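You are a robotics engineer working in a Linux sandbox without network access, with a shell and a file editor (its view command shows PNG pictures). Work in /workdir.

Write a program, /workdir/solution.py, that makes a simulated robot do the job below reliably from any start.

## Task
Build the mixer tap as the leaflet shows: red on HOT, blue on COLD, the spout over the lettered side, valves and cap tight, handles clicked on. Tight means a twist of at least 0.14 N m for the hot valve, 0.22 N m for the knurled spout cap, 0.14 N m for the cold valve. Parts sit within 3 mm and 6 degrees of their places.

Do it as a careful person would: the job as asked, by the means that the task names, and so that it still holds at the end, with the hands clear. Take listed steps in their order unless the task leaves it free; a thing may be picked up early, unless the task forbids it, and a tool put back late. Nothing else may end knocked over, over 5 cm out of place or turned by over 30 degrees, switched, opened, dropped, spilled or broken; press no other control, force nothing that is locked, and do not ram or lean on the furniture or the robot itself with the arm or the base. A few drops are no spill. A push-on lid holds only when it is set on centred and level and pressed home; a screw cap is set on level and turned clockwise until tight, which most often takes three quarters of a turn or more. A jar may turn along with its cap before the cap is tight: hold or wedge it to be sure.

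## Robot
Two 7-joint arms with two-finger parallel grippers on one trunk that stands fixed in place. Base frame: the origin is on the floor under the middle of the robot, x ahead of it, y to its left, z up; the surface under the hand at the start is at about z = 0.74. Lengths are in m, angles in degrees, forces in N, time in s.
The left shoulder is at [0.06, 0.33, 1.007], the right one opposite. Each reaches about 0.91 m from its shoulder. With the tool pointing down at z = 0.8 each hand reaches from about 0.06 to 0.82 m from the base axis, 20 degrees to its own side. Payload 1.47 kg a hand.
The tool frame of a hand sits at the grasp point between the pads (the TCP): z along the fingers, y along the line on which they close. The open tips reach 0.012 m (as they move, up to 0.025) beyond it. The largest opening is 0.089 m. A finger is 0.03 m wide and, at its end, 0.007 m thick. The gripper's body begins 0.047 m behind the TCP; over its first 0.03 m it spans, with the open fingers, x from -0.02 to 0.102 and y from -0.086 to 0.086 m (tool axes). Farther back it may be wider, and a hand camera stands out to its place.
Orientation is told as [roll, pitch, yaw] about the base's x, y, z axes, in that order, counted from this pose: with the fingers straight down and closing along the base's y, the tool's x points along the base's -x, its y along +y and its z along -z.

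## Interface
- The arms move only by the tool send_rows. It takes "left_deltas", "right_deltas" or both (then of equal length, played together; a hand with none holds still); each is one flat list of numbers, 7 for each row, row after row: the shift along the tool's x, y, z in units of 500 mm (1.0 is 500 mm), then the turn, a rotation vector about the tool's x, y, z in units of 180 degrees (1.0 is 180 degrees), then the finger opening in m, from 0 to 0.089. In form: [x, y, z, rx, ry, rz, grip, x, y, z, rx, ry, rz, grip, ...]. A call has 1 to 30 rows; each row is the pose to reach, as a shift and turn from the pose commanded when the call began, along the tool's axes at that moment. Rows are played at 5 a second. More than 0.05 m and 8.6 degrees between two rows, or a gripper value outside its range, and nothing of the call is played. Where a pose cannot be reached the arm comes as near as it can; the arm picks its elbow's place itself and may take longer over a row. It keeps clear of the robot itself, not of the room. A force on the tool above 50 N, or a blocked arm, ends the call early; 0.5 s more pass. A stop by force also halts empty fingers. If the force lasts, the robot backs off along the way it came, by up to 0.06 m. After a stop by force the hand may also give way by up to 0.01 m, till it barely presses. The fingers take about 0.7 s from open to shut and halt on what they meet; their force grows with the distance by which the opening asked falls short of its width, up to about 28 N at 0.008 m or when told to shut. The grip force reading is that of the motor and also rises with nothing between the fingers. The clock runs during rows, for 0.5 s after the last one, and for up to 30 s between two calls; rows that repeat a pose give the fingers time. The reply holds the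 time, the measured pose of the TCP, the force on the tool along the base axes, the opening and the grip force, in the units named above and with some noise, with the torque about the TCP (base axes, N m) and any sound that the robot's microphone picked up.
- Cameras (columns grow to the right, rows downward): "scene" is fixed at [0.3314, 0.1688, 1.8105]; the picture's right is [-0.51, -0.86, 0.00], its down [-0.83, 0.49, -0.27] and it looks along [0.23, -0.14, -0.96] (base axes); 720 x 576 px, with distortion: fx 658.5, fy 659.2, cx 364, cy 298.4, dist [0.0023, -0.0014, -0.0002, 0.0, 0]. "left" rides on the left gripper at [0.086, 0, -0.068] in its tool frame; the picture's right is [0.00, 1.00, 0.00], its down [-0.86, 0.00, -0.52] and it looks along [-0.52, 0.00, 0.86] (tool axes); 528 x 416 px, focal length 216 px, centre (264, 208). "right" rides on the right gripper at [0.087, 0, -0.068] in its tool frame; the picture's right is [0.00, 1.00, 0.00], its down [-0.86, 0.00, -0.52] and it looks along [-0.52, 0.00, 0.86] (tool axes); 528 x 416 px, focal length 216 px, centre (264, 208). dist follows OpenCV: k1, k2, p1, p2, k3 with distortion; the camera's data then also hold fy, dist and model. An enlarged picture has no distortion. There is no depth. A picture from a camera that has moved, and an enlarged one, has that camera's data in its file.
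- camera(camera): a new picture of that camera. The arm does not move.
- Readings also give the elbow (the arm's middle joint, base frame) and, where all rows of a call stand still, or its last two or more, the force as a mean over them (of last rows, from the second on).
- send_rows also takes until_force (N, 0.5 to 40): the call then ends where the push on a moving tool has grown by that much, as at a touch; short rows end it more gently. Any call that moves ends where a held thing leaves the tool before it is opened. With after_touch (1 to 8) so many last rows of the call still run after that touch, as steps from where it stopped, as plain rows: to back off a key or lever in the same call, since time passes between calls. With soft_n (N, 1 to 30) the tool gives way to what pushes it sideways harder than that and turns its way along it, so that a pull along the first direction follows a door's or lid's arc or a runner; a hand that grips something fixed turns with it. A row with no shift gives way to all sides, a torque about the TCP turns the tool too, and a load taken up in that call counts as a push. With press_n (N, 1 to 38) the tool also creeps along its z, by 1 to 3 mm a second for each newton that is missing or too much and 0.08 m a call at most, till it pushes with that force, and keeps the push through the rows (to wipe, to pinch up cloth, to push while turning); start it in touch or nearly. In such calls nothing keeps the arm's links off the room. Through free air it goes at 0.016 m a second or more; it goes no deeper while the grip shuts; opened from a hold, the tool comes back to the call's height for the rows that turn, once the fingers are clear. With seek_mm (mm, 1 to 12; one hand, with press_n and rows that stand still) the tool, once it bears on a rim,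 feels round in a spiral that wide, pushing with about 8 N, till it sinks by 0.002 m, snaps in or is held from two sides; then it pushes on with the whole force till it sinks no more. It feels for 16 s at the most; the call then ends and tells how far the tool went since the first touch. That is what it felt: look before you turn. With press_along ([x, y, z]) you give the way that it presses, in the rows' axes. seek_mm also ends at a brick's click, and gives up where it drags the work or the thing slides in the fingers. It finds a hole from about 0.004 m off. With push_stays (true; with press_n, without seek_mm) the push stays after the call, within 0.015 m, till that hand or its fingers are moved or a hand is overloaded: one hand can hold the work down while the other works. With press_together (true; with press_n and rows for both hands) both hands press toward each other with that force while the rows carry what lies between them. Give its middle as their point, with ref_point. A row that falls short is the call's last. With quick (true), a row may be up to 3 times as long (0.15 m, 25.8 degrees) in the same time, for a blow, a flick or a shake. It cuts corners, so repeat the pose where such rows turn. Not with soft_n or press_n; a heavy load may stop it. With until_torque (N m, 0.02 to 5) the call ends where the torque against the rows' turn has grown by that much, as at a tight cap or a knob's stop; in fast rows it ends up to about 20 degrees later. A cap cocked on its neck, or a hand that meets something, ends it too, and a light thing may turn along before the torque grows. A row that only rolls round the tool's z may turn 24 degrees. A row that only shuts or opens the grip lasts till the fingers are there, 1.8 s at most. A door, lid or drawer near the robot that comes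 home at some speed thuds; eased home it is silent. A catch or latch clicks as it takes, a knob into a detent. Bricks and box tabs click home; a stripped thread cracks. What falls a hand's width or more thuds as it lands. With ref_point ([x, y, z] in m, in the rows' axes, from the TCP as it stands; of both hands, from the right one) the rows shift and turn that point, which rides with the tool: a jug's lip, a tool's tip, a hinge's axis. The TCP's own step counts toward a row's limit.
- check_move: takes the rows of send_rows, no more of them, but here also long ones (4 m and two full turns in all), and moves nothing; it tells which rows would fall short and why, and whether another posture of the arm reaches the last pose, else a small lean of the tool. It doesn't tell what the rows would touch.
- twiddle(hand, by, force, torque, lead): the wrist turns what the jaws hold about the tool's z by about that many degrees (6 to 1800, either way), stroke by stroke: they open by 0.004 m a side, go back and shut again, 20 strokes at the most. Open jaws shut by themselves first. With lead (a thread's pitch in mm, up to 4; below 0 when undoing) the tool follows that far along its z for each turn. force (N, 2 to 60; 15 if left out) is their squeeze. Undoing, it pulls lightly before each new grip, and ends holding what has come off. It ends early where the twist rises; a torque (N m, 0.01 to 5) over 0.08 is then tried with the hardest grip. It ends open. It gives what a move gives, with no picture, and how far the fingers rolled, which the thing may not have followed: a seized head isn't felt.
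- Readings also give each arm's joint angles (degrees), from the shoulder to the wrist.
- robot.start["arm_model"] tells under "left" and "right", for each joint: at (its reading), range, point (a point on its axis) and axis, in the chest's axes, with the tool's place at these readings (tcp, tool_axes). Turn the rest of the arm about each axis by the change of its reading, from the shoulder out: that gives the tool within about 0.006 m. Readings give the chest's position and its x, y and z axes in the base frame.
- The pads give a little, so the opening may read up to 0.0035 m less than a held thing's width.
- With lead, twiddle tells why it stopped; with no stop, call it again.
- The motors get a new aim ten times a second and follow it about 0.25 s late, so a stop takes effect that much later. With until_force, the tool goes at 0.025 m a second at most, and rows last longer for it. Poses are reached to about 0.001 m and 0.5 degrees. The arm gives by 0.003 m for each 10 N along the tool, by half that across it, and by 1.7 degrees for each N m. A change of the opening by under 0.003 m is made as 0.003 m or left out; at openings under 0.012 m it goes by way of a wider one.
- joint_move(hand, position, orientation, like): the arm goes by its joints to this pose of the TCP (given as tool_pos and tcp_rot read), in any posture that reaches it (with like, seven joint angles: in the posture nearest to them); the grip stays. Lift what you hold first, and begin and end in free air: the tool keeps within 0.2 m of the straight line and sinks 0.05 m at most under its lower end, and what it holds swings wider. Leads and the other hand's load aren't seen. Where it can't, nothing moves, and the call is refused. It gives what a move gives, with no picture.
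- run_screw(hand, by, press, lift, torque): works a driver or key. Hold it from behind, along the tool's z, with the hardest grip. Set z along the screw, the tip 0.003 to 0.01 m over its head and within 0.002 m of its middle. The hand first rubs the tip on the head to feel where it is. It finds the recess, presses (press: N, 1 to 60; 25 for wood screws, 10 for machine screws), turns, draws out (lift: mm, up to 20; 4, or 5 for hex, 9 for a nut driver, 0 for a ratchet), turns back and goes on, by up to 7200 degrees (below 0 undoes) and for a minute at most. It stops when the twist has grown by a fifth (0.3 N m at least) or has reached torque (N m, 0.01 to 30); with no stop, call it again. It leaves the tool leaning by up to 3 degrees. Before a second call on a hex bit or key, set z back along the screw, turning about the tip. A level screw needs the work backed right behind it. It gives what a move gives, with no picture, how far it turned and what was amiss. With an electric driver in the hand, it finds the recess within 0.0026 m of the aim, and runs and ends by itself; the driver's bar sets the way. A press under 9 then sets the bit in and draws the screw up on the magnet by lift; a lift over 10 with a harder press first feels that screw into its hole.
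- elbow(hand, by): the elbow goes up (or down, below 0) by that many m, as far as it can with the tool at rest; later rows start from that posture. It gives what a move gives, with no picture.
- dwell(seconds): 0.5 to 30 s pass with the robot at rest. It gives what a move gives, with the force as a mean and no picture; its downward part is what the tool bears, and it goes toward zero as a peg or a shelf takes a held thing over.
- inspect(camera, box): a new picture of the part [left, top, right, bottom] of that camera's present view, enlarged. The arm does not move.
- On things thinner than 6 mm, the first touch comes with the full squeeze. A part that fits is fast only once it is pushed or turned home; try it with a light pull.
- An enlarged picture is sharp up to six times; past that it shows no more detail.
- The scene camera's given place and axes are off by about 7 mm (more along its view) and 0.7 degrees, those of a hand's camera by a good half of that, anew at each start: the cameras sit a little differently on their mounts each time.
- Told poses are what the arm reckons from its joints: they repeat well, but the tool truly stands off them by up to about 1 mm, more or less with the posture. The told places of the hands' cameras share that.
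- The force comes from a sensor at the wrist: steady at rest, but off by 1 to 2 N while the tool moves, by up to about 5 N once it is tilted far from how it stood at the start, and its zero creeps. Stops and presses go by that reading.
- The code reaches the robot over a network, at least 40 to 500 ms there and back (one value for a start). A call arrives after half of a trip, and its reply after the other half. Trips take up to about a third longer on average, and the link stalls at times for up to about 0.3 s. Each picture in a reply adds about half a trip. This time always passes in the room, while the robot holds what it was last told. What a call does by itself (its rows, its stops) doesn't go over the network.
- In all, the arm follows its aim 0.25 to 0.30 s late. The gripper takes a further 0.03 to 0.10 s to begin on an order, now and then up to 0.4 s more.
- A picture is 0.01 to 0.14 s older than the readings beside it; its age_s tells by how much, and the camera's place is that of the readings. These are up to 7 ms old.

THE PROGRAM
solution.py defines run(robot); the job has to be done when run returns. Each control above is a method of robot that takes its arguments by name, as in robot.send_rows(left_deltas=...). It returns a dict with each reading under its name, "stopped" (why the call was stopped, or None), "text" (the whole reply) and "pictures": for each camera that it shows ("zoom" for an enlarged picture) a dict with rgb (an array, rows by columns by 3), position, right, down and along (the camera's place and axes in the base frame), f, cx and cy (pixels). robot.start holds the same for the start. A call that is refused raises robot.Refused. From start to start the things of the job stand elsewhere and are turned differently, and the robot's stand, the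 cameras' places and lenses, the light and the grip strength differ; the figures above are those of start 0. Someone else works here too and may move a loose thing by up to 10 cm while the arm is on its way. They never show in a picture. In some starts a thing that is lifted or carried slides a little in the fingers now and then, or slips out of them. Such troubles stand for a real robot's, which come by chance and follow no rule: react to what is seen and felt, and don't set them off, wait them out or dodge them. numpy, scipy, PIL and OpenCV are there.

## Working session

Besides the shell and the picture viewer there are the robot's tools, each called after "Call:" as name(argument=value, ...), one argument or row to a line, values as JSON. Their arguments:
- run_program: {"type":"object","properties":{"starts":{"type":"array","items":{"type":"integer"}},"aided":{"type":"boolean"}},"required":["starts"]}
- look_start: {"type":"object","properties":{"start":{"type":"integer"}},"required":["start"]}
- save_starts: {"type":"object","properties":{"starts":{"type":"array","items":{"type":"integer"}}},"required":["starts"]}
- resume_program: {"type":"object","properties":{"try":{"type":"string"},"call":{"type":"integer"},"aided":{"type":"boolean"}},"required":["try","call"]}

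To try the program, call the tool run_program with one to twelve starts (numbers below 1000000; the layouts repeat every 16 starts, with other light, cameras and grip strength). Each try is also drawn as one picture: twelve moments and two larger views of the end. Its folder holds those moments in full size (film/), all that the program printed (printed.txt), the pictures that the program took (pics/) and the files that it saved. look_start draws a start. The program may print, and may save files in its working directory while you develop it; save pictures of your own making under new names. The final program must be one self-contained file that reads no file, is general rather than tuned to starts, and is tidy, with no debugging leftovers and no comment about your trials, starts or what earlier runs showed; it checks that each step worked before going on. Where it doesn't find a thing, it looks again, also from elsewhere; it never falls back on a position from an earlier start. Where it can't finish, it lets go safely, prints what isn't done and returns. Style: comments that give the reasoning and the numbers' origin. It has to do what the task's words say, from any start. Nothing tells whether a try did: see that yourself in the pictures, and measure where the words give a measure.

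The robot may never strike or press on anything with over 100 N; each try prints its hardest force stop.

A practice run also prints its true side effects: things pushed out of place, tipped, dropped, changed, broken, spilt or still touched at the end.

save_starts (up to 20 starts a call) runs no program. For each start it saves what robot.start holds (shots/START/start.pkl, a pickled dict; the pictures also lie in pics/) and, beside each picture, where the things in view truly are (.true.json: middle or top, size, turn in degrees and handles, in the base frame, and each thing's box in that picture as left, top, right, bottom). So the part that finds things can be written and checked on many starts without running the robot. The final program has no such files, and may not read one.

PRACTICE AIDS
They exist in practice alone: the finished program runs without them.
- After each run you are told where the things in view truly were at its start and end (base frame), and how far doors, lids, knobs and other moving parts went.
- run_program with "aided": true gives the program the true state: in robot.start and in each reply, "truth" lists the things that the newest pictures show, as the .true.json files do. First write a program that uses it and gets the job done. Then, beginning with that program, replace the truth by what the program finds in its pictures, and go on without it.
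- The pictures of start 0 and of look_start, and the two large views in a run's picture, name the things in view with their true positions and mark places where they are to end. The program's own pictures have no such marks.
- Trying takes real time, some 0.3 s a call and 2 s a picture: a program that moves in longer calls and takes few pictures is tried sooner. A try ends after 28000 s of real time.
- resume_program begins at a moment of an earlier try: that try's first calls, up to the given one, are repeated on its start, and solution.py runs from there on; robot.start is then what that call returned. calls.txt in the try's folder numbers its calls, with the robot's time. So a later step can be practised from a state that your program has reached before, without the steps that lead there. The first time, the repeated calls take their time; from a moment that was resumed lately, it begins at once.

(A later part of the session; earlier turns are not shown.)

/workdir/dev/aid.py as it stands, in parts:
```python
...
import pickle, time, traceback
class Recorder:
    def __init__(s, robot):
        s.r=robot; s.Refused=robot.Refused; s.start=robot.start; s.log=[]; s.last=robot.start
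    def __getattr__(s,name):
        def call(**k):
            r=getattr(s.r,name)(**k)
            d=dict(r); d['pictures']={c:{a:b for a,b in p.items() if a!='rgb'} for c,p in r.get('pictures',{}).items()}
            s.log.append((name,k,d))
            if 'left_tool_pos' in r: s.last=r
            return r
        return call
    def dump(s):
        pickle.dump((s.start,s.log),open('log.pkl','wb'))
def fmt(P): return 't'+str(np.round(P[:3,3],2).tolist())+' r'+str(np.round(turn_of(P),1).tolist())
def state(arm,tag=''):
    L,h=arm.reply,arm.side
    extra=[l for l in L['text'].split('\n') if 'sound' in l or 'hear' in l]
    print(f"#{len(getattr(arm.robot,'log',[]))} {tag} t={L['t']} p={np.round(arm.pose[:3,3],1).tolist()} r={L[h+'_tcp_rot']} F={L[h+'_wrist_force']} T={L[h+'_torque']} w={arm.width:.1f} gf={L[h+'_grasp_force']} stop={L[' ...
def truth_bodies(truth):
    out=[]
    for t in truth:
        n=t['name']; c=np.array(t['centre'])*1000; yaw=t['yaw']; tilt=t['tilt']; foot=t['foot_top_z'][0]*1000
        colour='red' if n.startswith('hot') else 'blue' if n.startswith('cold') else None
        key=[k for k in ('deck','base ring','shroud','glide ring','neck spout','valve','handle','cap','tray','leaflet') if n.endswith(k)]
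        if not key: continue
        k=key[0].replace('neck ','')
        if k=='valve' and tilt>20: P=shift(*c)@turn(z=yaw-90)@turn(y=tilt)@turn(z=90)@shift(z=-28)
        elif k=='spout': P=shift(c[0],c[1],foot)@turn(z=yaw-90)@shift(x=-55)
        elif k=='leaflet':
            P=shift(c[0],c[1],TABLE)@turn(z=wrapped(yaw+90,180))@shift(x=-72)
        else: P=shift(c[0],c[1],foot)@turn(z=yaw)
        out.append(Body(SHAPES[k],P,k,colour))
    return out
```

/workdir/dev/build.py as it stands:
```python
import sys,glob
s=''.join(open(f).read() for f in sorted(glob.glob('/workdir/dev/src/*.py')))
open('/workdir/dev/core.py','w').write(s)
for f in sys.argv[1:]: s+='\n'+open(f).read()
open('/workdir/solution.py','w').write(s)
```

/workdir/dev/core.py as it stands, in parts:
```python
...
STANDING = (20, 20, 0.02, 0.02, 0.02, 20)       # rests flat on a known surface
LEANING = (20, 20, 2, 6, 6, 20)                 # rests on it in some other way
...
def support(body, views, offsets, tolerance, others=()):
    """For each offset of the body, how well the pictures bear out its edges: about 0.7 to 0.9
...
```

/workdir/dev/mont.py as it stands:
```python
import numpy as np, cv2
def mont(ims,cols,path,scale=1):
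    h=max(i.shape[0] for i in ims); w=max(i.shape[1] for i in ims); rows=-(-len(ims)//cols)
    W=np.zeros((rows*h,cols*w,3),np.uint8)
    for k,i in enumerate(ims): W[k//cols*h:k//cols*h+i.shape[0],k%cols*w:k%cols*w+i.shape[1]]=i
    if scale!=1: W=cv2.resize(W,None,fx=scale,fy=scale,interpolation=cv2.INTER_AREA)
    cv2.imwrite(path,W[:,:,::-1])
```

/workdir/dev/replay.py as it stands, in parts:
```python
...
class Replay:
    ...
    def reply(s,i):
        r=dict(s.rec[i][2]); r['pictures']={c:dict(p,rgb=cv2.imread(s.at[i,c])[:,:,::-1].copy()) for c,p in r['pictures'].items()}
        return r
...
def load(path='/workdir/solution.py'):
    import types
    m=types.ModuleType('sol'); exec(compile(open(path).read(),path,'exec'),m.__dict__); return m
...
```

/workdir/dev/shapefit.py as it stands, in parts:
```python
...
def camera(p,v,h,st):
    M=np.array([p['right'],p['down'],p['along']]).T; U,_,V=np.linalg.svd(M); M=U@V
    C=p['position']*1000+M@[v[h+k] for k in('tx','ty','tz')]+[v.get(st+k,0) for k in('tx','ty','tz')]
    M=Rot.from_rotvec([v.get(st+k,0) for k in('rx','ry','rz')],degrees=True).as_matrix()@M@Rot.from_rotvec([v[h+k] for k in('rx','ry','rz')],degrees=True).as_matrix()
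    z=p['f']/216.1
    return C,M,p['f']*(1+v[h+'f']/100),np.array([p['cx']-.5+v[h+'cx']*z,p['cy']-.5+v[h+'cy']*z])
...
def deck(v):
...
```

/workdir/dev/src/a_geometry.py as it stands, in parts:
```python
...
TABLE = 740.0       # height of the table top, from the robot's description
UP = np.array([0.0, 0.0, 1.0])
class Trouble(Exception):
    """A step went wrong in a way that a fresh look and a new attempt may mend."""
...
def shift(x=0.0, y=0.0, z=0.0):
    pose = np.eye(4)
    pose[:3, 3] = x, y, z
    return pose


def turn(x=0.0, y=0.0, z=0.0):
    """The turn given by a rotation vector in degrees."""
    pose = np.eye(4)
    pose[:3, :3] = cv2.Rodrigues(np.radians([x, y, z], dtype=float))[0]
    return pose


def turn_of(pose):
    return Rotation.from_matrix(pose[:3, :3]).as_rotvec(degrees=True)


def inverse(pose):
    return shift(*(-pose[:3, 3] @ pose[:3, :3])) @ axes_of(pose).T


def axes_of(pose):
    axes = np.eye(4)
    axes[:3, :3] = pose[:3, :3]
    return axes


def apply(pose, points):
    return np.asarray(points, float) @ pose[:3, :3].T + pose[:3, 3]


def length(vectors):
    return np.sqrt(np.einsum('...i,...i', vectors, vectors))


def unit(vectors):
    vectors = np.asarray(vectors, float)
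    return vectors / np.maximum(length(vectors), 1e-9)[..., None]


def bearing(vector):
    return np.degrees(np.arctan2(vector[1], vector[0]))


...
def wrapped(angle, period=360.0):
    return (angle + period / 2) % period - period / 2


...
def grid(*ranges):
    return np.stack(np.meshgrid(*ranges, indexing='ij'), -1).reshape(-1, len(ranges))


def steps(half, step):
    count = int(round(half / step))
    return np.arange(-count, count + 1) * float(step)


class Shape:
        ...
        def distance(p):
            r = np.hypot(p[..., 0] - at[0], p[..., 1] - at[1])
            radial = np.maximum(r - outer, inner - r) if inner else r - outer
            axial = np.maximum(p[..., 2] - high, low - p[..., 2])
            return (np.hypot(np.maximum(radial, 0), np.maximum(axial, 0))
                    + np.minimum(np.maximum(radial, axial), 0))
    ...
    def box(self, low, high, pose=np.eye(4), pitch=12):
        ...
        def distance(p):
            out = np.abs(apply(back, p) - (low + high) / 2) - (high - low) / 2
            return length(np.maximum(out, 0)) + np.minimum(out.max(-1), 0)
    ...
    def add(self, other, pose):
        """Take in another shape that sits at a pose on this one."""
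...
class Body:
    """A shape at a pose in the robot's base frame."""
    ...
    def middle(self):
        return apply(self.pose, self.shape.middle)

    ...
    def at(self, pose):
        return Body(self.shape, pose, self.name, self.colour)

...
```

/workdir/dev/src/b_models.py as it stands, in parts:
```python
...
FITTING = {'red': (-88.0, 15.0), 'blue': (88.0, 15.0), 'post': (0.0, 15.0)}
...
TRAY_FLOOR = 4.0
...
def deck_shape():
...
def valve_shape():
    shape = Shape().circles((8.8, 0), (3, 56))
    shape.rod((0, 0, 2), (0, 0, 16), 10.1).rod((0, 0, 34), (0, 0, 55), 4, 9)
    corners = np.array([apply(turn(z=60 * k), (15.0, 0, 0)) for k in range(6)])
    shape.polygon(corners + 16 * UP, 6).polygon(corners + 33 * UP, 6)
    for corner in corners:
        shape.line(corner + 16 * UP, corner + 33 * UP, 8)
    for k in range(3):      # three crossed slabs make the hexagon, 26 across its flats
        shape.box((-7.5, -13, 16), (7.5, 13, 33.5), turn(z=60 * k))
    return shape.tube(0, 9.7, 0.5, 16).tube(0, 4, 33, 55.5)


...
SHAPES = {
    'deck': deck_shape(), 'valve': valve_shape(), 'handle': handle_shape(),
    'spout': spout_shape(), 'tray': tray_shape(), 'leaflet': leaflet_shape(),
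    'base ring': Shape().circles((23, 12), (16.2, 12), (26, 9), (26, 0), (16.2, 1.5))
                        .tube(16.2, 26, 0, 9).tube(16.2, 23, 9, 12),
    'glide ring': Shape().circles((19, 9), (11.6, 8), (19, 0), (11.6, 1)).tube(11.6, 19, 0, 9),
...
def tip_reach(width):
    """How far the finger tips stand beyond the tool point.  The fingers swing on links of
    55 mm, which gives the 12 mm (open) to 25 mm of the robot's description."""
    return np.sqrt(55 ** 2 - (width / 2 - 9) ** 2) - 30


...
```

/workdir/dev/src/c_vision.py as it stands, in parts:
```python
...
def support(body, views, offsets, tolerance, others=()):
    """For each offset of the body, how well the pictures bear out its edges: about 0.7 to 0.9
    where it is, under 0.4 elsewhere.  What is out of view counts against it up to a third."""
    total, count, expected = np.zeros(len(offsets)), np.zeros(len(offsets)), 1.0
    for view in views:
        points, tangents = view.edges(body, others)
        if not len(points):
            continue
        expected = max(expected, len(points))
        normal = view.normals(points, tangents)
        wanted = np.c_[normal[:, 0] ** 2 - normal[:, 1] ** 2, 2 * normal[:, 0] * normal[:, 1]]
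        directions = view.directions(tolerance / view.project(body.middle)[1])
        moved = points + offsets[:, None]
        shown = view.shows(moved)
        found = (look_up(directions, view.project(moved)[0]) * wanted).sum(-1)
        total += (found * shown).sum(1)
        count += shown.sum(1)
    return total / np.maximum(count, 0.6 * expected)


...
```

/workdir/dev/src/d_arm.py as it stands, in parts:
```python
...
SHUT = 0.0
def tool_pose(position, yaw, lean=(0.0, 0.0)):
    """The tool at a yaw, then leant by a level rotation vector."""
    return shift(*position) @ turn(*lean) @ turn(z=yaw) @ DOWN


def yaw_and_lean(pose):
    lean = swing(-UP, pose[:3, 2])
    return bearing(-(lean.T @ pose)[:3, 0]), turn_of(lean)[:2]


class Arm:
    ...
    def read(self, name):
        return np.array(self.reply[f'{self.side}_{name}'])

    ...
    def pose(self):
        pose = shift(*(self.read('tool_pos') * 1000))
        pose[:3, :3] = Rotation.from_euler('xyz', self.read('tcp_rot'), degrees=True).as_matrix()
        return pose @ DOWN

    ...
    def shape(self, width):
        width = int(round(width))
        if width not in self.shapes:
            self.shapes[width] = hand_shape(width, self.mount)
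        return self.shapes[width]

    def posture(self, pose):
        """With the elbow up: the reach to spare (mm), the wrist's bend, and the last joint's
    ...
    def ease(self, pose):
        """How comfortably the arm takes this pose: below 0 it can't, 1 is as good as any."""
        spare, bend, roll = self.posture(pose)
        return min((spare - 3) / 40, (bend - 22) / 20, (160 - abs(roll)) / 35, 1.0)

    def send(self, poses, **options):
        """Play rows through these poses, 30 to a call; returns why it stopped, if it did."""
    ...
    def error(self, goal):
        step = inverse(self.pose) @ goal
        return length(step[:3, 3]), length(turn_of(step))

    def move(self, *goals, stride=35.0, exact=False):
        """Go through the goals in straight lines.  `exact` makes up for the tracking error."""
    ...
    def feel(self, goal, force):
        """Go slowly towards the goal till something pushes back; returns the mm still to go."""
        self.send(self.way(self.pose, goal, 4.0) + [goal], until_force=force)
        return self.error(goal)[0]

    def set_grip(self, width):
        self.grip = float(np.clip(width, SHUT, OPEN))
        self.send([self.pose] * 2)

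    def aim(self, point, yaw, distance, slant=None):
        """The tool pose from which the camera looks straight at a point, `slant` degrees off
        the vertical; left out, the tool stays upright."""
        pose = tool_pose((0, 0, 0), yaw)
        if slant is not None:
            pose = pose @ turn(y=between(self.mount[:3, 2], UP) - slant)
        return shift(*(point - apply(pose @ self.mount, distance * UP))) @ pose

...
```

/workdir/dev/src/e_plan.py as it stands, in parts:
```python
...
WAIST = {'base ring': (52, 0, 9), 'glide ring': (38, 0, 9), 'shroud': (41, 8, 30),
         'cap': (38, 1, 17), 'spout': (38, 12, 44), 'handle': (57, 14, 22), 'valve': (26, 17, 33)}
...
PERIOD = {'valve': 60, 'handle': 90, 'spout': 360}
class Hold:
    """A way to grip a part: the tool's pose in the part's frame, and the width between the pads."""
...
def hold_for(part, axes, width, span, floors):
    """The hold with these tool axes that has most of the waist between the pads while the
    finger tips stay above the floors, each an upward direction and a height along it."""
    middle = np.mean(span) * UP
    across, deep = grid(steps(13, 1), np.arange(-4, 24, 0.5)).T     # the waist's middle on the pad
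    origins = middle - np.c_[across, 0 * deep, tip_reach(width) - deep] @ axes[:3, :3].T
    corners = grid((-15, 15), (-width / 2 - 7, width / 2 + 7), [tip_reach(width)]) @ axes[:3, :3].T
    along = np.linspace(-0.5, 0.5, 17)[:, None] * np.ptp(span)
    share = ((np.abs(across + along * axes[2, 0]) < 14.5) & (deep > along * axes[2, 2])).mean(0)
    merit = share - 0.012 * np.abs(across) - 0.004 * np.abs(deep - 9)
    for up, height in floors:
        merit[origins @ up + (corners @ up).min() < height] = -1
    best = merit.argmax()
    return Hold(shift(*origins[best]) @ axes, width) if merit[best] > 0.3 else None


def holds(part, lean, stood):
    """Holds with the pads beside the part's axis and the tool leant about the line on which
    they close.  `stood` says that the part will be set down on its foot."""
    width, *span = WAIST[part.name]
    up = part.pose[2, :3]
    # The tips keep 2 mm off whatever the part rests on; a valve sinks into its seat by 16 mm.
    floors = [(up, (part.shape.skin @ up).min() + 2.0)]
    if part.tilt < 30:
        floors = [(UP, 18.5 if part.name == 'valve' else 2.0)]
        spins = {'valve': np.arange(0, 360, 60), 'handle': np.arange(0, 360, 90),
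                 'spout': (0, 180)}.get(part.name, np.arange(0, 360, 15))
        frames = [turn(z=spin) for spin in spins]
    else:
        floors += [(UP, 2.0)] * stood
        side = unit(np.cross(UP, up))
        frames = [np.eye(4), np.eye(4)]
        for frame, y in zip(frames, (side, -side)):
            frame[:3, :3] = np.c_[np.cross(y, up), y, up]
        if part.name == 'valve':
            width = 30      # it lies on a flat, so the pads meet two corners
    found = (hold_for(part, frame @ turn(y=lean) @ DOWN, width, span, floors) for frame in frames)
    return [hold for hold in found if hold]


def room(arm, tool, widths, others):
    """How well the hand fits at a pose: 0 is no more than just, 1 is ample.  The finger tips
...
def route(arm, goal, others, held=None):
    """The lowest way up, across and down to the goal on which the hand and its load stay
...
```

View /workdir/pics/a.png

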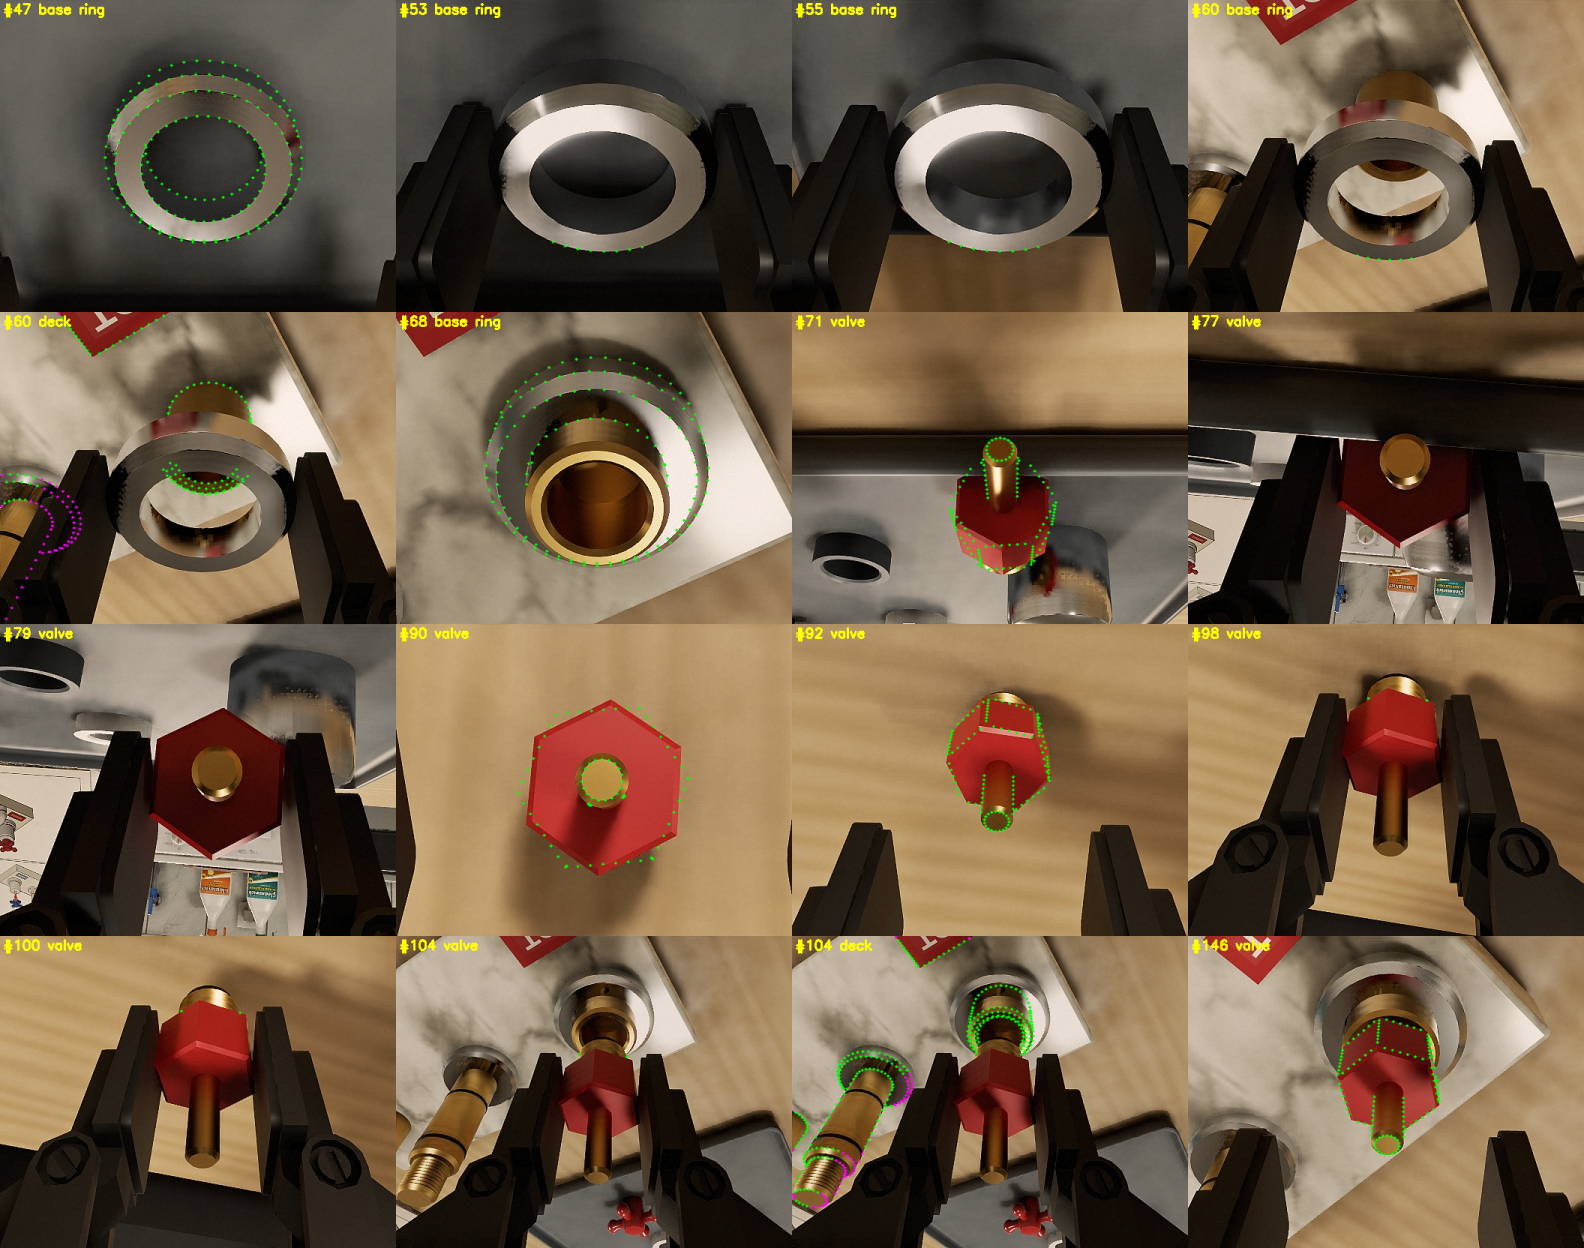

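```bash
cd /workdir
python3 - <<'EOF'
p='dev/src/b_models.py'
s=open(p).read()
s=s.replace("apply(turn(z=60 * k), (15.0, 0, 0)) for k in range(6)","apply(turn(z=60 * k), (0, 15.0, 0)) for k in range(6)")
s=s.replace("shape.box((-7.5, -13, 16), (7.5, 13, 33.5), turn(z=60 * k))","shape.box((-13, -7.5, 16), (13, 7.5, 33.5), turn(z=60 * k))")
open(p,'w').write(s)
p='dev/src/e_plan.py'
s=open(p).read()
s=s.replace('''def holds(part, lean, stood):''','''def holds(part, lean, floor, stood):''')
s=s.replace('''they close.  `stood` says that the part will be set down on its foot."""''','''they close.  It rests on the height `floor`; `stood` says that it is to be set on its foot."""''')
s=s.replace("floors = [(up, (part.shape.skin @ up).min() + 2.0)]","floors = [(up, floor - part.pose[2, 3] + 2.0)]")
s=s.replace('''        floors = [(UP, 18.5 if''','''        floors += [(UP, 18.5 if''')
s=s.replace("merit[origins @ up + (corners @ up).min() < height] = -1","merit[origins @ up + (corners @ up).min() < height - 0.3] = -1")
open(p,'w').write(s)
EOF
cat > dev/src/f_bench.py <<'EOF'

# --------------------------------------------------------------------- bench

def surround(body, margin=8.0):
    """The corners of a box round the body."""
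    skin = body.shape.skin
    return apply(body.pose, grid(*zip(skin.min(0) - margin, skin.max(0) + margin)))


def merit(body, views, others=()):
    return support(body, views, np.zeros((1, 3)), 0.8, others)[0]


def search(bodies, views, offsets, tolerance, others=()):
    """The best of these bodies at the best of these offsets."""
    scores = np.array([support(body, views, offsets, tolerance, others) for body in bodies])
    which, where = np.unravel_index(scores.argmax(), scores.shape)
    return bodies[which].at(shift(*offsets[where]) @ bodies[which].pose)


def spun(body):
    """The body in the turns about its axis that the cameras can tell apart."""
    period = PERIOD.get(body.name, 0) if body.name != 'spout' else 0
    return [body.at(body.pose @ turn(z=spin)) for spin in np.arange(0, max(period, 1), 10)]


class Bench:
    """The two arms, and what is known to be on the table."""

    def __init__(self, robot):
        self.robot = robot
        self.left, self.right = Arm(robot, 'left'), Arm(robot, 'right')
        self.deck = None
        self.fixtures = []      # trays, their collars, the leaflet
        self.loose = []         # parts that are not on the deck yet
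        self.fitted = []        # parts on the deck, with poses in its frame

    def others(self, *but):
        return [body for body in (self.deck, *self.fixtures, *self.loose)
                if body and body not in but]

    def floor(self, point):
        """The height of the table or tray under a point."""
        for tray in self.fixtures:
            if tray.name == 'tray' and (np.abs(apply(inverse(tray.pose), point)[:2]) < (150, 140)).all():
                return TABLE + TRAY_FLOOR
        return TABLE

    def site(self, fitting, height=0.0):
        return self.deck.pose @ shift(*FITTING[fitting], height)

    def mount(self, part):
        """From now on the part counts as a piece of the deck."""
        self.loose.remove(part)
        self.fitted.append(part.at(inverse(self.deck.pose) @ part.pose))
        self.deck.shape = deck_shape()
        for piece in self.fitted:
            self.deck.shape.add(piece.shape, piece.pose)

    def park(self, arm):
        """Out to its own side, where it is in neither the other arm's way nor its view."""
        goal = tool_pose((340, 500 * arm.sign, 1000), 210 * arm.sign)
        if arm.error(goal)[0] > 10:
            arm.move(*route(arm, goal, self.others()))

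    def travel(self, arm, goal, held=None, exact=False):
        """Take the hand to a pose, and with it the part that it holds."""
        self.park(self.right if arm is self.left else self.left)
        carried = held and inverse(arm.pose) @ held.pose
        try:
            arm.move(*route(arm, goal, self.others(held), held), exact=exact)
        finally:
            if held:
                held.pose = arm.pose @ carried

    def look_at_deck(self, arm, yaw, distance):
        """One picture of the whole deck and one of each fitting."""
        yaw = bearing(self.deck.middle - arm.shoulder) + yaw * arm.sign
        self.travel(arm, arm.aim(self.deck.middle, yaw, distance))
        return [arm.view(surround(self.deck))] + [
            arm.view(apply(self.site(fitting), grid((-30, 30), (-30, 30), (33, top))))
            for fitting, top in (('red', 70), ('post', 110), ('blue', 70))]
EOF
cat > dev/src/g_job.py <<'EOF'

# ------------------------------------------------------------------ handling

class Plan:
    def __init__(self, score, arm=None, hold=None, goal=None):
        self.score, self.arm, self.hold, self.goal = score, arm, hold, goal


class Handler(Bench):
    """Picks parts up and sets them down."""

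    def plan(self, arm, part, goals, leans, stood=True):
        """The hold that leaves most room both where the part is and at one of the goals."""
        others, picks = self.others(part), []
        for lean in leans:
            for hold in holds(part, lean, self.floor(part.middle), stood):
                for spare, cost in ((7.0, 0.0), (3.5, 0.3)):
                    hold = Hold(hold.pose, hold.width, spare)
                    score = room(arm, part.pose @ hold.pose, (hold.width, hold.opening), others)
                    if score > 0:
                        picks.append((score * (1 - cost), hold))
                    if score > 0.7:
                        break
        best = Plan(0.0)
        for score, hold in sorted(picks, key=lambda pick: -pick[0]):
            for goal in sorted(goals, key=lambda goal: -arm.ease(goal @ hold.pose)):
                if min(score, arm.ease(goal @ hold.pose)) <= best.score + 0.02:
                    break
                both = min(score, room(arm, goal @ hold.pose, (hold.width, hold.width + 12), others))
                if both > best.score:
                    best = Plan(both, arm, hold, goal)
        return best

    def free_spots(self, part):
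        """Places on the bare table in front of the robot, where both arms reach."""
        spots = np.c_[grid(np.arange(370, 500, 40), np.arange(-100, 260, 50)), np.full(32, TABLE + 8)]
        space = np.min([other.distance(spots, cap=110.0) for other in self.others(part)], axis=0)
        worth = space + [60 * self.left.ease(tool_pose(spot + 20 * UP, 180)) for spot in spots]
        return [shift(*spots[k, :2], TABLE) for k in np.argsort(-worth)[:8] if space[k] > 45]

    def sight(self, arm, part):
        """Find the part again near where it was, in a close picture from where the hand is."""
        view, others = arm.view(surround(part, 16)), self.others(part)
        found = search(spun(part), [view], grid(steps(12, 1.5), steps(12, 1.5), [0]), 1.5, others)
        resting = STANDING if part.tilt < 4 else LEANING
        found = fit(found, [view], (3, 2, 1, 0.7), resting, others)
        if merit(found, [view], others) < 0.4:
            raise Trouble(f'the {part.name} is not where it was')
        part.pose = found.pose

    def in_hand(self, arm, part, view):
        """Measure how the part sits in the fingers, where it may have slid or swung."""
        if arm.width < WAIST[part.name][0] - 6:
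            raise Trouble(f'the {part.name} is not in the fingers')
        pivot = shift(*part.middle) @ axes_of(arm.pose)
        swung = [part.at(pivot @ turn(y=angle) @ inverse(pivot) @ part.pose) for angle in steps(12, 6)]
        offsets = grid(steps(6, 1.5), [0], steps(9, 1.5)) @ arm.pose[:3, :3].T
        fits = [fit(start, [view], (2, 1.5, 1, 0.7), (2, 1, 2, 1, 4, 4), frame=arm.pose)
                for start in (part, search(swung, [view], offsets, 1.5))]
        scores = [merit(fits[0], [view]) + 0.03, merit(fits[1], [view])]
        if max(scores) < 0.4:
            raise Trouble(f'the {part.name} sits badly in the fingers')
        part.pose = fits[np.argmax(scores)].pose

    def pick(self, arm, part, hold):
        arm.grip = hold.opening
        self.travel(arm, shift(z=50) @ part.pose @ hold.pose)
        before = part.pose
        self.sight(arm, part)
        period = PERIOD.get(part.name, 1e-6)
        spin = turn_of(inverse(before) @ part.pose)[2]
        part.pose = part.pose @ turn(z=wrapped(spin, period) - spin)
        tool = part.pose @ hold.pose
        arm.move(shift(z=40) @ tool, exact=True)
        if arm.feel(tool, 5) > 2.5:
            raise Trouble(f'the fingers met something beside the {part.name}')
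        arm.set_grip(SHUT)
        if abs(arm.width - hold.width) > 5:
            raise Trouble(f'the fingers missed the {part.name}')
        self.carry(arm, part, shift(z=18) @ arm.pose)

    def carry(self, arm, part, goal, exact=False):
        carried = inverse(arm.pose) @ part.pose
        arm.move(goal, stride=10, exact=exact)
        part.pose = arm.pose @ carried

    def tool_for(self, arm, part, goal):
        return goal @ inverse(part.pose) @ arm.pose

    def let_go(self, arm, part, rise=50):
        arm.set_grip(arm.width + 12)
        arm.move(shift(z=rise) @ arm.pose, stride=12)

    def set_down(self, arm, part, goal):
        self.travel(arm, shift(z=15) @ self.tool_for(arm, part, goal), part)
        self.in_hand(arm, part, arm.view(surround(part)))
        tool = self.tool_for(arm, part, goal)
        self.carry(arm, part, shift(z=8) @ tool, exact=True)
        carried = inverse(arm.pose) @ part.pose
        short = arm.feel(shift(z=-4) @ tool, 3) - 4
        part.pose = arm.pose @ carried
        if short > 3:
            raise Trouble(f'something is under the {part.name}')
        self.let_go(arm, part)
        part.pose = shift(*(part.pose - goal)[:2, 3]) @ goal

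    def relay(self, part):
        """Move a part to where, and to how, the left hand can take it from straight above."""
        spots, turns = self.free_spots(part), [turn(z=yaw) for yaw in range(0, 360, 20)]
        # The spout's nozzle hangs 21.5 mm over its foot, 107 mm beyond the foot's edge.
        rest = shift(x=19) @ turn(y=11.3) @ shift(x=-19) if part.name == 'spout' else np.eye(4)
        goals = [spot @ yaw @ rest for spot in spots for yaw in turns]
        arms = self.left, self.right
        if part.tilt < 30:
            tries = [(goals, (0,), True), (goals, (-12, 12, -24, 24), True)]
        else:
            lying = shift(z=(part.middle[2] - self.floor(part.middle))) @ axes_of(part.pose) @ shift(*-part.shape.middle)
            tries = [(goals, (-35, -30, -25, 25, 30, 35, -60, -55, 55, 60), True),
                     ([spot @ yaw @ lying for spot in spots for yaw in turns[4:5] + turns[13:14]], (0, -15, 15), False)]
        best = Plan(0.0)
        for goals, leans, stood in tries:
            for arm in arms:
                best = max(best, self.plan(arm, part, goals, leans, stood), key=lambda plan: plan.score)
            if best.score > 0.3:
                break
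        if not best.arm:
            raise Trouble(f'no way to grip the {part.name}')
        self.pick(best.arm, part, best.hold)
        self.set_down(best.arm, part, best.goal)

    def offer(self, part, fitting, goal, entry):
        """Bring the held part over its fitting, line it up by sight and lower it to a touch."""
        arm = self.left
        self.travel(arm, shift(z=entry + 14) @ self.tool_for(arm, part, goal), part, exact=True)
        mouth = apply(self.site(fitting), grid((-24, 24), (-24, 24), (max(33, goal[2, 3] - TABLE - 15),)))
        view = arm.view(np.vstack([surround(part), mouth]))
        self.in_hand(arm, part, view)
        seen = fit(self.deck, [view], (3, 2, 1, 0.7), (20, 20, 0.02, 0.02, 0.02, 0.1), [part])
        if merit(seen, [view], [part]) < 0.4:
            raise Trouble('the deck is not where it was')
        goal = seen.pose @ inverse(self.deck.pose) @ goal
        self.deck.pose = seen.pose
        tool = self.tool_for(arm, part, goal)
        self.carry(arm, part, shift(z=entry + 5) @ tool, exact=True)
        carried = inverse(arm.pose) @ part.pose
        arm.feel(shift(z=-2) @ tool, 5)
        part.pose = arm.pose @ carried
        return goal
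EOF
cat > dev/aid2.py <<'EOF'
# ---- development: aided survey, logging
ZONES=(('left',(600,440)),('left',(560,120)),('right',(600,-210)))
def aided_survey(job):
    robot=job.robot; T={}
    def take(r):
        for b in truth_bodies(r.get('truth',[])): T[b.name,tuple(np.round(b.pose[:2,3]/5))]=b
    take(robot.start); job.deck=[b for b in T.values() if b.name=='deck'][0]
    L,R=job.left,job.right
    V=[v for yaw,d in ((70,300),(160,235),(250,270)) for v in job.look_at_deck(L,yaw,d)]
    d=fit(job.deck,V[::4],(8,5,3,2,1.5),STANDING,calibrate=L); job.deck=fit(d,V,(2,1,1,.7),STANDING,calibrate=L)
    print('deck',fmt(job.deck.pose),'left',fmt(L.correction))
    for side,c in ZONES:
        arm=getattr(job,side); c=np.array([*c,TABLE])
        for yaw in (90,270):
            job.travel(arm,arm.aim(c,bearing(c-arm.shoulder)+yaw*arm.sign,380,25))
            take(robot.camera(camera=side))
            if TILES:
              for t in grid((-120,120),(-120,120),(0,)): arm.view(c+t+grid((-145,145),(-145,145),(0,)))
    V=[]
    for yaw,dist,sl in ((100,330,40),(180,330,45),(260,300,40)):
        az=bearing(job.deck.middle-R.shoulder)
        yaw=az-(yaw-180)*0.45
        job.travel(R,R.aim(job.deck.middle,yaw+0,dist,sl)) if False else None
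    for dy,back,z in ((-70,620,930),(-290,620,900),(-90,500,1000)):
        out=unit((job.deck.middle-R.shoulder)*(1,1,0)); p=R.shoulder+out*min(back,length((job.deck.middle-R.shoulder)[:2])-100); p[2]=z
        job.travel(R,tool_pose(p,bearing(out)+dy))
        V.append(R.view(surround(job.deck)))
        V+=[R.view(apply(job.site(f),grid((-30,30),(-30,30),(33,top)))) for f,top in (('red',70),('post',110),('blue',70))]
    pr=(.3,.3,.02,.02,.02,.05)
    fit(job.deck,V[::4],(12,8,5,3,2,1.5),pr,calibrate=R); d=fit(job.deck,V,(2,1.5,1,1),pr,calibrate=R)
    print('right',fmt(R.correction),merit(d,V))
    B=list(T.values())
    job.fixtures=[b for b in B if b.name in('tray','leaflet')]
    job.fixtures+=[Body(SHAPES['collar'],b.pose@shift(0,-75,4),'collar') for b in job.fixtures if b.name=='tray']
    job.loose=[b for b in B if b.name in WAIST]
    for b in job.loose:
        if b.tilt<4: b.pose[2,3]=job.floor(b.middle)
    print([(b.name,b.pose[:2,3].round().tolist()) for b in job.fixtures+job.loose])
TILES=False
def spy(cls,name,after):
    f=getattr(cls,name)
    def g(*a,**k):
        r=f(*a,**k); after(r,*a,**k); return r
    setattr(cls,name,g)
def _send(r,arm,poses,**o):
    if o or r: state(arm,str(o))
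spy(Arm,'send',_send)
spy(Arm,'set_grip',lambda r,arm,w: state(arm,f'grip {w:.0f}'))
spy(Handler,'plan',lambda r,s,arm,part,goals,leans,*a: print('plan',arm.side,part.name,part.colour,leans[0],round(r.score,2), (r.hold.spare,np.round(yaw_and_lean(part.pose@r.hold.pose)[1]).tolist(),r.goal[:2,3].round().tolist()) if r.arm else ''))
_fit=fit
def fit(body,views,reaches,prior,others=(),*a,**k):
    r=_fit(body,views,reaches,prior,others,*a,**k)
    d=shift(*-r.shape.middle)@inverse(body.pose)@r.pose@shift(*r.shape.middle)
    print(f'   fit #{len(views[0].arm.robot.log)}',r.name,fmt(d),round(merit(r,views,others),2)); return r
EOF
cat > dev/x2.py <<'EOF'
def run(robot):
    robot=Recorder(robot)
    try: go(robot)
    except Exception: traceback.print_exc()
    finally: robot.dump()
def go(robot):
    job=Handler(robot); L=job.left; aided_survey(job)
    def torque(n=3):
        v=[]
        for _ in range(n): L.reply=robot.dwell(seconds=.5); v.append(L.read('torque')[2])
        return np.mean(v)
    def install(name,colour,fitting,home,entry,yaws):
        part=min([b for b in job.loose if b.name==name and b.colour==colour],key=lambda b:length(b.middle-L.shoulder))
        goals=[job.site(fitting,home)@turn(z=a) for a in yaws]
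        if name in('valve','cap'):
            goals=[g for g in goals]
        for _ in range(4):
            p=job.plan(L,part,goals,(0,)) if part.tilt<30 else Plan(0)
            if p.score>.2: break
            job.relay(part)
        job.pick(L,part,p.hold); goal=job.offer(part,fitting,p.goal,entry)
        c=inverse(L.pose)@part.pose; print(name,'touch at',fmt(inverse(goal)@part.pose))
        L.send([L.pose]*8,press_n=7); part.pose=L.pose@c; print(name,'pressed to',fmt(inverse(goal)@part.pose))
        return part,goal
    def check(part,goal):
        job.let_go(L,part); v=L.view(surround(part,12)); o=job.others(part)
        f=fit(search(spun(part),[v],grid([0],[0],steps(8,1)),1,o),[v],(2,1.5,1,.7),(1,1,3,1,1,20),o)
        print('==>',part.name,fmt(inverse(goal)@f.pose),'z',f.pose[2,3]-TABLE); part.pose=f.pose
    def screw(part,goal,top,upto):
        c=inverse(L.pose)@part.pose; w=L.width; total=0
        axis=goal[:3,3]; z=L.pose[2,3]-part.pose[2,3]+top
        for stroke in range(12):
            y0=yaw_and_lean(L.pose)[0]
            n=int(np.clip((L.posture(L.pose)[2]+130)//30,0,4))
            if n:
                r=L.send([L.pose@turn(z=a) for a in range(6,30*n+1,6)],until_torque=.1,**({'press_n':4} if total<100 else {}))
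                total+=(y0-yaw_and_lean(L.pose)[0]+5)%360-5; print('total',total)
                if r: break
            L.set_grip(w+12); yaw=yaw_and_lean(L.pose)[0]+120
            L.move(tool_pose((*axis[:2],z),yaw),exact=True); L.set_grip(SHUT)
        for i in range(14):
            L.send([L.pose@turn(z=a) for a in (1.5,3)]); t=torque(); print('more',round(yaw_and_lean(L.pose)[0],1),round(t,3),L.width,[k for k in L.reply if 'sound' in k])
            if t>upto: break
        part.pose=goal
    R=range(0,360,15)
    for k in ('red','blue'):
        p,g=install('base ring',None,k,33,25,R); check(p,g); job.mount(p)
    for k in ('red','blue'):
        p,g=install('valve',k,k,47.5,10.5,R); screw(p,g,TABLE+46,.3 if k=='red' else .3); check(p,g); job.mount(p)
    for k in ('red','blue'):
        p,g=install('shroud',None,k,45,56,R); check(p,g); job.mount(p)
    for k in ('red','blue'):
        p,g=install('handle',k,k,81,20,(0,90,180,270)); check(p,g)
        yaw=yaw_and_lean(L.pose)[0]; L.grip=0; top=p.pose[2,3]+28+24.3
        L.move(tool_pose((*g[:2,3],top+25),yaw)); L.set_grip(0); L.feel(tool_pose((*g[:2,3],top-12),yaw),4)
        for F in (8,14,20,26,32,38):
            L.send([L.pose]*6,press_n=F); print('top at',L.pose[2,3]-24.3-TABLE); 
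            if 'click' in L.reply['text']: print(L.reply['text'][-300:],L.reply.keys()); break
        L.move(shift(z=20)@L.pose,stride=5); L.set_grip(60); check(p,g); job.mount(p)
    p,g=install('glide ring',None,'post',41,67,R); check(p,g); job.mount(p)
    p,g=install('spout',None,'post',50,58,(-90,)); check(p,g); job.mount(p)
    p,g=install('cap',None,'post',96,12,R); screw(p,g,TABLE+97,.4); check(p,g); job.mount(p)
    job.park(L)
EOF
python3 dev/build.py dev/aid.py dev/aid2.py dev/x2.py && python3 -c "import solution"
```

```text
(no output)
```

Call:
run_program(
  starts=[0],
  aided=true,
)

```text
start 0: the program ran to its end; ended at 62 s after 29 calls; force stops 0; side effects: none; picture: runs/006_start0/film.png
truly, at the start (base frame, m): marble tap deck middle [0.596, 0.082, 0.794], turned -5.0 degrees; chrome base ring middle [0.534, 0.325, 0.75], turned -96.0 degrees; chrome shroud middle [0.551, 0.494, 0.762], turned -96.0 degrees; chrome base ring middle [0.534, -0.129, 0.75], turned -82.0 degrees; chrome shroud middle [0.557, -0.298, 0.762], turned -82.0 degrees; white glide ring middle [0.638, 0.405, 0.748], turned -96.0 degrees; swan neck spout middle [0.673, -0.257, 0.779], turned 8.0 degrees; hot valve middle [0.498, 0.479, 0.757], turned -96.0 degrees; hot cross handle middle [0.629, 0.316, 0.758], turned -96.0 degrees; cold valve middle [0.511, -0.2, 0.757], turned 156.0 degrees; cold cross handle middle [0.629, -0.117, 0.758], turned -82.0 degrees; knurled spout cap middle [0.646, 0.49, 0.755], turned -96.0 degrees; second tap tray middle [0.621, -0.209, 0.753], turned -82.0 degrees
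truly, at the end (base frame, m): marble tap deck middle [0.596, 0.082, 0.794], turned -5.0 degrees; chrome base ring middle [0.534, 0.325, 0.75], turned -96.0 degrees; chrome shroud middle [0.551, 0.494, 0.762], turned -96.0 degrees; chrome base ring middle [0.534, -0.129, 0.75], turned -82.0 degrees; chrome shroud middle [0.557, -0.298, 0.762], turned -82.0 degrees; white glide ring middle [0.638, 0.405, 0.748], turned -96.0 degrees; swan neck spout middle [0.673, -0.257, 0.779], turned 8.0 degrees; hot valve middle [0.498, 0.479, 0.757], turned -96.0 degrees; hot cross handle middle [0.629, 0.316, 0.758], turned -96.0 degrees; cold valve middle [0.511, -0.2, 0.757], turned 156.0 degrees; cold cross handle middle [0.629, -0.117, 0.758], turned -82.0 degrees; knurled spout cap middle [0.646, 0.49, 0.755], turned -96.0 degrees; second tap tray middle [0.621, -0.209, 0.753], turned -82.0 degrees; first tap tray middle [0.618, 0.407, 0.747], turned -96.0 degrees; teal t-shirt middle [0.913, -0.31, 0.772], its own corners (two of the hem, then the upper outer ends) [[0.834, -0.315, 0.741], [0.906, -0.306, 0.741], [0.962, -0.409, 0.741], [0.858, -0.233, 0.741]], the middle of its top edge [0.997, -0.333, 0.745], 21% lying open
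   fit #17 deck t[-0.08, -1.26, 0.0] r[-0.0, 0.0, -0.4] 0.82
   fit #17 deck t[-0.03, 0.06, 0.0] r[-0.0, 0.0, 0.1] 0.82
deck t[595.77, 80.8, 740.0] r[-0.0, 0.0, -5.3] left t[3.79, 1.48, 8.7] r[-0.3, -0.2, -0.4]
Traceback (most recent call last):
  File "solution.py", line 1139, in run
    try: go(robot)
         ~~^^^^^^^
  File "solution.py", line 1143, in go
    job=Handler(robot); L=job.left; aided_survey(job)
                                    ~~~~~~~~~~~~^^^^^
  File "solution.py", line 1097, in aided_survey
    take(robot.camera(camera=side))
    ~~~~^^^^^^^^^^^^^^^^^^^^^^^^^^^
  File "solution.py", line 1087, in take
    for b in truth_bodies(r.get('truth',[])): T[b.name,tuple(np.round(b.pose[:2,3]/5))]=b
             ~~~~~~~~~~~~^^^^^^^^^^^^^^^^^^^
  File "solution.py", line 1069, in truth_bodies
    n=t['name']; c=np.array(t['centre'])*1000; yaw=t['yaw']; tilt=t['tilt']; foot=t['foot_top_z'][0]*1000
                                                   ~^^^^^^^
KeyError: 'yaw'
```

```bash
cd /workdir && python3 - <<'EOF'
p='dev/aid.py'
s=open(p).read()
s=s.replace("    for t in truth:\n","    for t in truth:\n        if 'yaw' not in t: continue\n")
s=s.replace("class Recorder:",'''import builtins, sys
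LOGF=[None]
def print(*a,**k):
    if LOGF[0] is None: builtins.print(*a,**k)
    else: builtins.print(*a,**k,file=LOGF[0],flush=True)
class Recorder:''')
s+='''def run(robot):
    robot=Recorder(robot); LOGF[0]=open('log.txt','w')
    try: go(robot)
    except Exception:
        print(traceback.format_exc()); builtins.print(traceback.format_exc()[-300:])
    finally: robot.dump()
'''
open(p,'w').write(s)
p='dev/x2.py'
s=open(p).read()
s=s[s.index('def go('):]
open(p,'w').write(s)
EOF
python3 dev/build.py dev/aid.py dev/aid2.py dev/x2.py && python3 -c "import solution"; wc -l solution.py
```

```text
1206 solution.py
```

Call:
run_program(
  starts=[0],
  aided=true,
)

```text
start 0: the program ran to its end; ended at 132 s after 63 calls; force stops 0; side effects: tap rose hot is still touched; picture: runs/007_start0/film.png
truly, at the start (base frame, m): marble tap deck middle [0.596, 0.082, 0.794], turned -5.0 degrees; chrome base ring middle [0.534, 0.325, 0.75], turned -96.0 degrees; chrome shroud middle [0.551, 0.494, 0.762], turned -96.0 degrees; chrome base ring middle [0.534, -0.129, 0.75], turned -82.0 degrees; chrome shroud middle [0.557, -0.298, 0.762], turned -82.0 degrees; white glide ring middle [0.638, 0.405, 0.748], turned -96.0 degrees; swan neck spout middle [0.673, -0.257, 0.779], turned 8.0 degrees; hot valve middle [0.498, 0.479, 0.757], turned -96.0 degrees; hot cross handle middle [0.629, 0.316, 0.758], turned -96.0 degrees; cold valve middle [0.511, -0.2, 0.757], turned 156.0 degrees; cold cross handle middle [0.629, -0.117, 0.758], turned -82.0 degrees; knurled spout cap middle [0.646, 0.49, 0.755], turned -96.0 degrees; second tap tray middle [0.621, -0.209, 0.753], turned -82.0 degrees
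truly, at the end (base frame, m): marble tap deck middle [0.596, 0.082, 0.794], turned -5.0 degrees; chrome base ring middle [0.51, 0.104, 0.818], turned 25.0 degrees; chrome shroud middle [0.551, 0.494, 0.762], turned -96.0 degrees; chrome base ring middle [0.534, -0.129, 0.75], turned -82.0 degrees; chrome shroud middle [0.557, -0.298, 0.762], turned -82.0 degrees; white glide ring middle [0.638, 0.405, 0.748], turned -96.0 degrees; swan neck spout middle [0.673, -0.257, 0.779], turned 8.0 degrees; hot valve middle [0.498, 0.479, 0.757], turned -96.0 degrees; hot cross handle middle [0.629, 0.316, 0.758], turned -96.0 degrees; cold valve middle [0.511, -0.2, 0.757], turned 156.0 degrees; cold cross handle middle [0.629, -0.117, 0.758], turned -82.0 degrees; knurled spout cap middle [0.646, 0.49, 0.755], turned -96.0 degrees; first tap tray middle [0.618, 0.407, 0.747], turned -96.0 degrees; second tap tray middle [0.621, -0.209, 0.753], turned -82.0 degrees; mixer tap leaflet middle [0.931, 0.109, 0.873], turned -89.0 degrees
1164, in install
    job.pick(L,part,p.hold); goal=job.offer(part,fitting,p.goal,entry)
                                  ~~~~~~~~~^^^^^^^^^^^^^^^^^^^^^^^^^^^
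  File "solution.py", line 1036, in offer
    raise Trouble('the deck is not where it was')
<run_path>.Trouble: the deck is not where it was
```

```bash
cd /workdir; d=$(ls -d runs/* | tail -1); grep -v '^#\|^   fit' $d/log.txt | cut -c1-200 | tail -90
```

```text
deck t[595.77, 80.8, 740.0] r[-0.0, 0.0, -5.3] left t[3.81, 1.48, 8.7] r[-0.3, -0.2, -0.4]
right t[1.49, 2.97, -0.42] r[0.1, 0.4, 0.1] 0.8020638579501282
[('tray', [621.0, -209.0]), ('tray', [618.0, 407.0]), ('leaflet', [859.0, 108.0]), ('collar', [547.0, -219.0]), ('collar', [543.0, 415.0]), ('base ring', [534.0, 325.0]), ('shroud', [551.0, 494.0]), (
plan left base ring None 0 0.49 (7.0, [0.0, 0.0], [510.0, 104.0])
Traceback (most recent call last):
  File "solution.py", line 1089, in run
    try: go(robot)
         ~~^^^^^^^
  File "solution.py", line 1190, in go
    p,g=install('base ring',None,k,33,25,R); check(p,g); job.mount(p)
        ~~~~~~~^^^^^^^^^^^^^^^^^^^^^^^^^^^^
  File "solution.py", line 1164, in install
    job.pick(L,part,p.hold); goal=job.offer(part,fitting,p.goal,entry)
                                  ~~~~~~~~~^^^^^^^^^^^^^^^^^^^^^^^^^^^
  File "solution.py", line 1036, in offer
    raise Trouble('the deck is not where it was')
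<run_path>.Trouble: the deck is not where it was
```

```bash
cd /workdir && python3 - <<'EOF'
p='dev/src/c_vision.py'
s=open(p).read()
s=s.replace("return total / np.maximum(count, 0.6 * expected)","return total / np.maximum(count, min(0.6 * expected, 60))")
s=s.replace("What is out of view counts against it up to a third.","A few edge points in view are not enough.")
open(p,'w').write(s)
EOF
tail -22 runs/007_start0/log.txt | head -12 | cut -c1-200; python3 dev/build.py dev/aid.py dev/aid2.py dev/x2.py; cat > dev/t3.py <<'EOF'
from replay import *
import io,contextlib,cProfile,pstats
rb=Replay('/workdir/runs/007_start0'); m=load()
pr=cProfile.Profile(); pr.enable()
try:
    with contextlib.redirect_stdout(io.StringIO()): m.go(m.Recorder(rb))
except BaseException as e: print(repr(e))
pr.disable(); pstats.Stats(pr).sort_stats('cumtime').print_stats(16)
EOF
cd dev; python3 t3.py | cut -c1-130 | tail -24
```

```text
[('tray', [621.0, -209.0]), ('tray', [618.0, 407.0]), ('leaflet', [859.0, 108.0]), ('collar', [547.0, -219.0]), ('collar', [543.0, 415.0]), ('base ring', [534.0, 325.0]), ('shroud', [551.0, 494.0]), (
plan left base ring None 0 0.49 (7.0, [0.0, 0.0], [510.0, 104.0])
   fit #52 base ring t[-0.61, -0.89, 0.0] r[0.0, -0.0, -0.0] 0.78
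#56 {'until_force': 5} t=116.6 p=[534.8, 325.9, 768.3] r=[0.0, 0.2, -96.0] F=[-0.1, 0.0, 0.2] T=[0.0, -0.01, 0.0] w=65.9 gf=0.0 stop=None
#57 grip 0 t=118.5 p=[534.7, 325.9, 767.0] r=[-0.1, 0.1, -96.0] F=[-0.2, -0.3, 0.0] T=[0.04, -0.04, 0.01] w=52.1 gf=27.5 stop=None
   fit #63 base ring t[0.97, 0.29, -0.09] r[-0.0, -0.2, -0.0] 0.67
   fit #63 base ring t[-0.52, 0.29, -0.1] r[-0.0, -0.2, -0.0] 0.67
   fit #63 deck t[-0.26, 0.15, 0.0] r[0.0, 0.0, -0.0] 0.34
Traceback (most recent call last):
  File "solution.py", line 1089, in run
    try: go(robot)
         ~~^^^^^^^

   Ordered by: cumulative time
   List reduced from 359 to 16 due to restriction <16>

   ncalls  tottime  percall  cumtime  percall filename:lineno(function)
        1    0.001    0.001    3.720    3.720 /workdir/solution.py:1149(go)
        1    0.001    0.001    3.032    3.032 /workdir/solution.py:1096(aided_survey)
        8    0.000    0.000    2.772    0.347 /workdir/solution.py:1144(fit)
     2121    0.154    0.000    2.204    0.001 /workdir/solution.py:218(distance)
        8    0.015    0.002    2.184    0.273 /workdir/solution.py:536(fit)
      879    0.008    0.000    1.734    0.002 /workdir/solution.py:178(distance)
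      201    0.001    0.000    1.485    0.007 /workdir/solution.py:462(shows)
      201    0.074    0.000    1.460    0.007 /workdir/solution.py:432(past_hand)
     5591    0.294    0.000    1.331    0.000 /workdir/solution.py:151(distance)
    21638    1.210    0.000    1.210    0.000 {method 'reduce' of 'numpy.ufunc' objects}
      201    0.006    0.000    0.888    0.004 /workdir/solution.py:451(edges)
       19    0.004    0.000    0.864    0.045 /workdir/solution.py:480(support)
      201    0.067    0.000    0.776    0.004 /workdir/solution.py:422(unhidden)
     7928    0.003    0.000    0.761    0.000 {method 'max' of 'numpy.ndarray' objects}
        1    0.000    0.000    0.686    0.686 /workdir/solution.py:1155(install)
```

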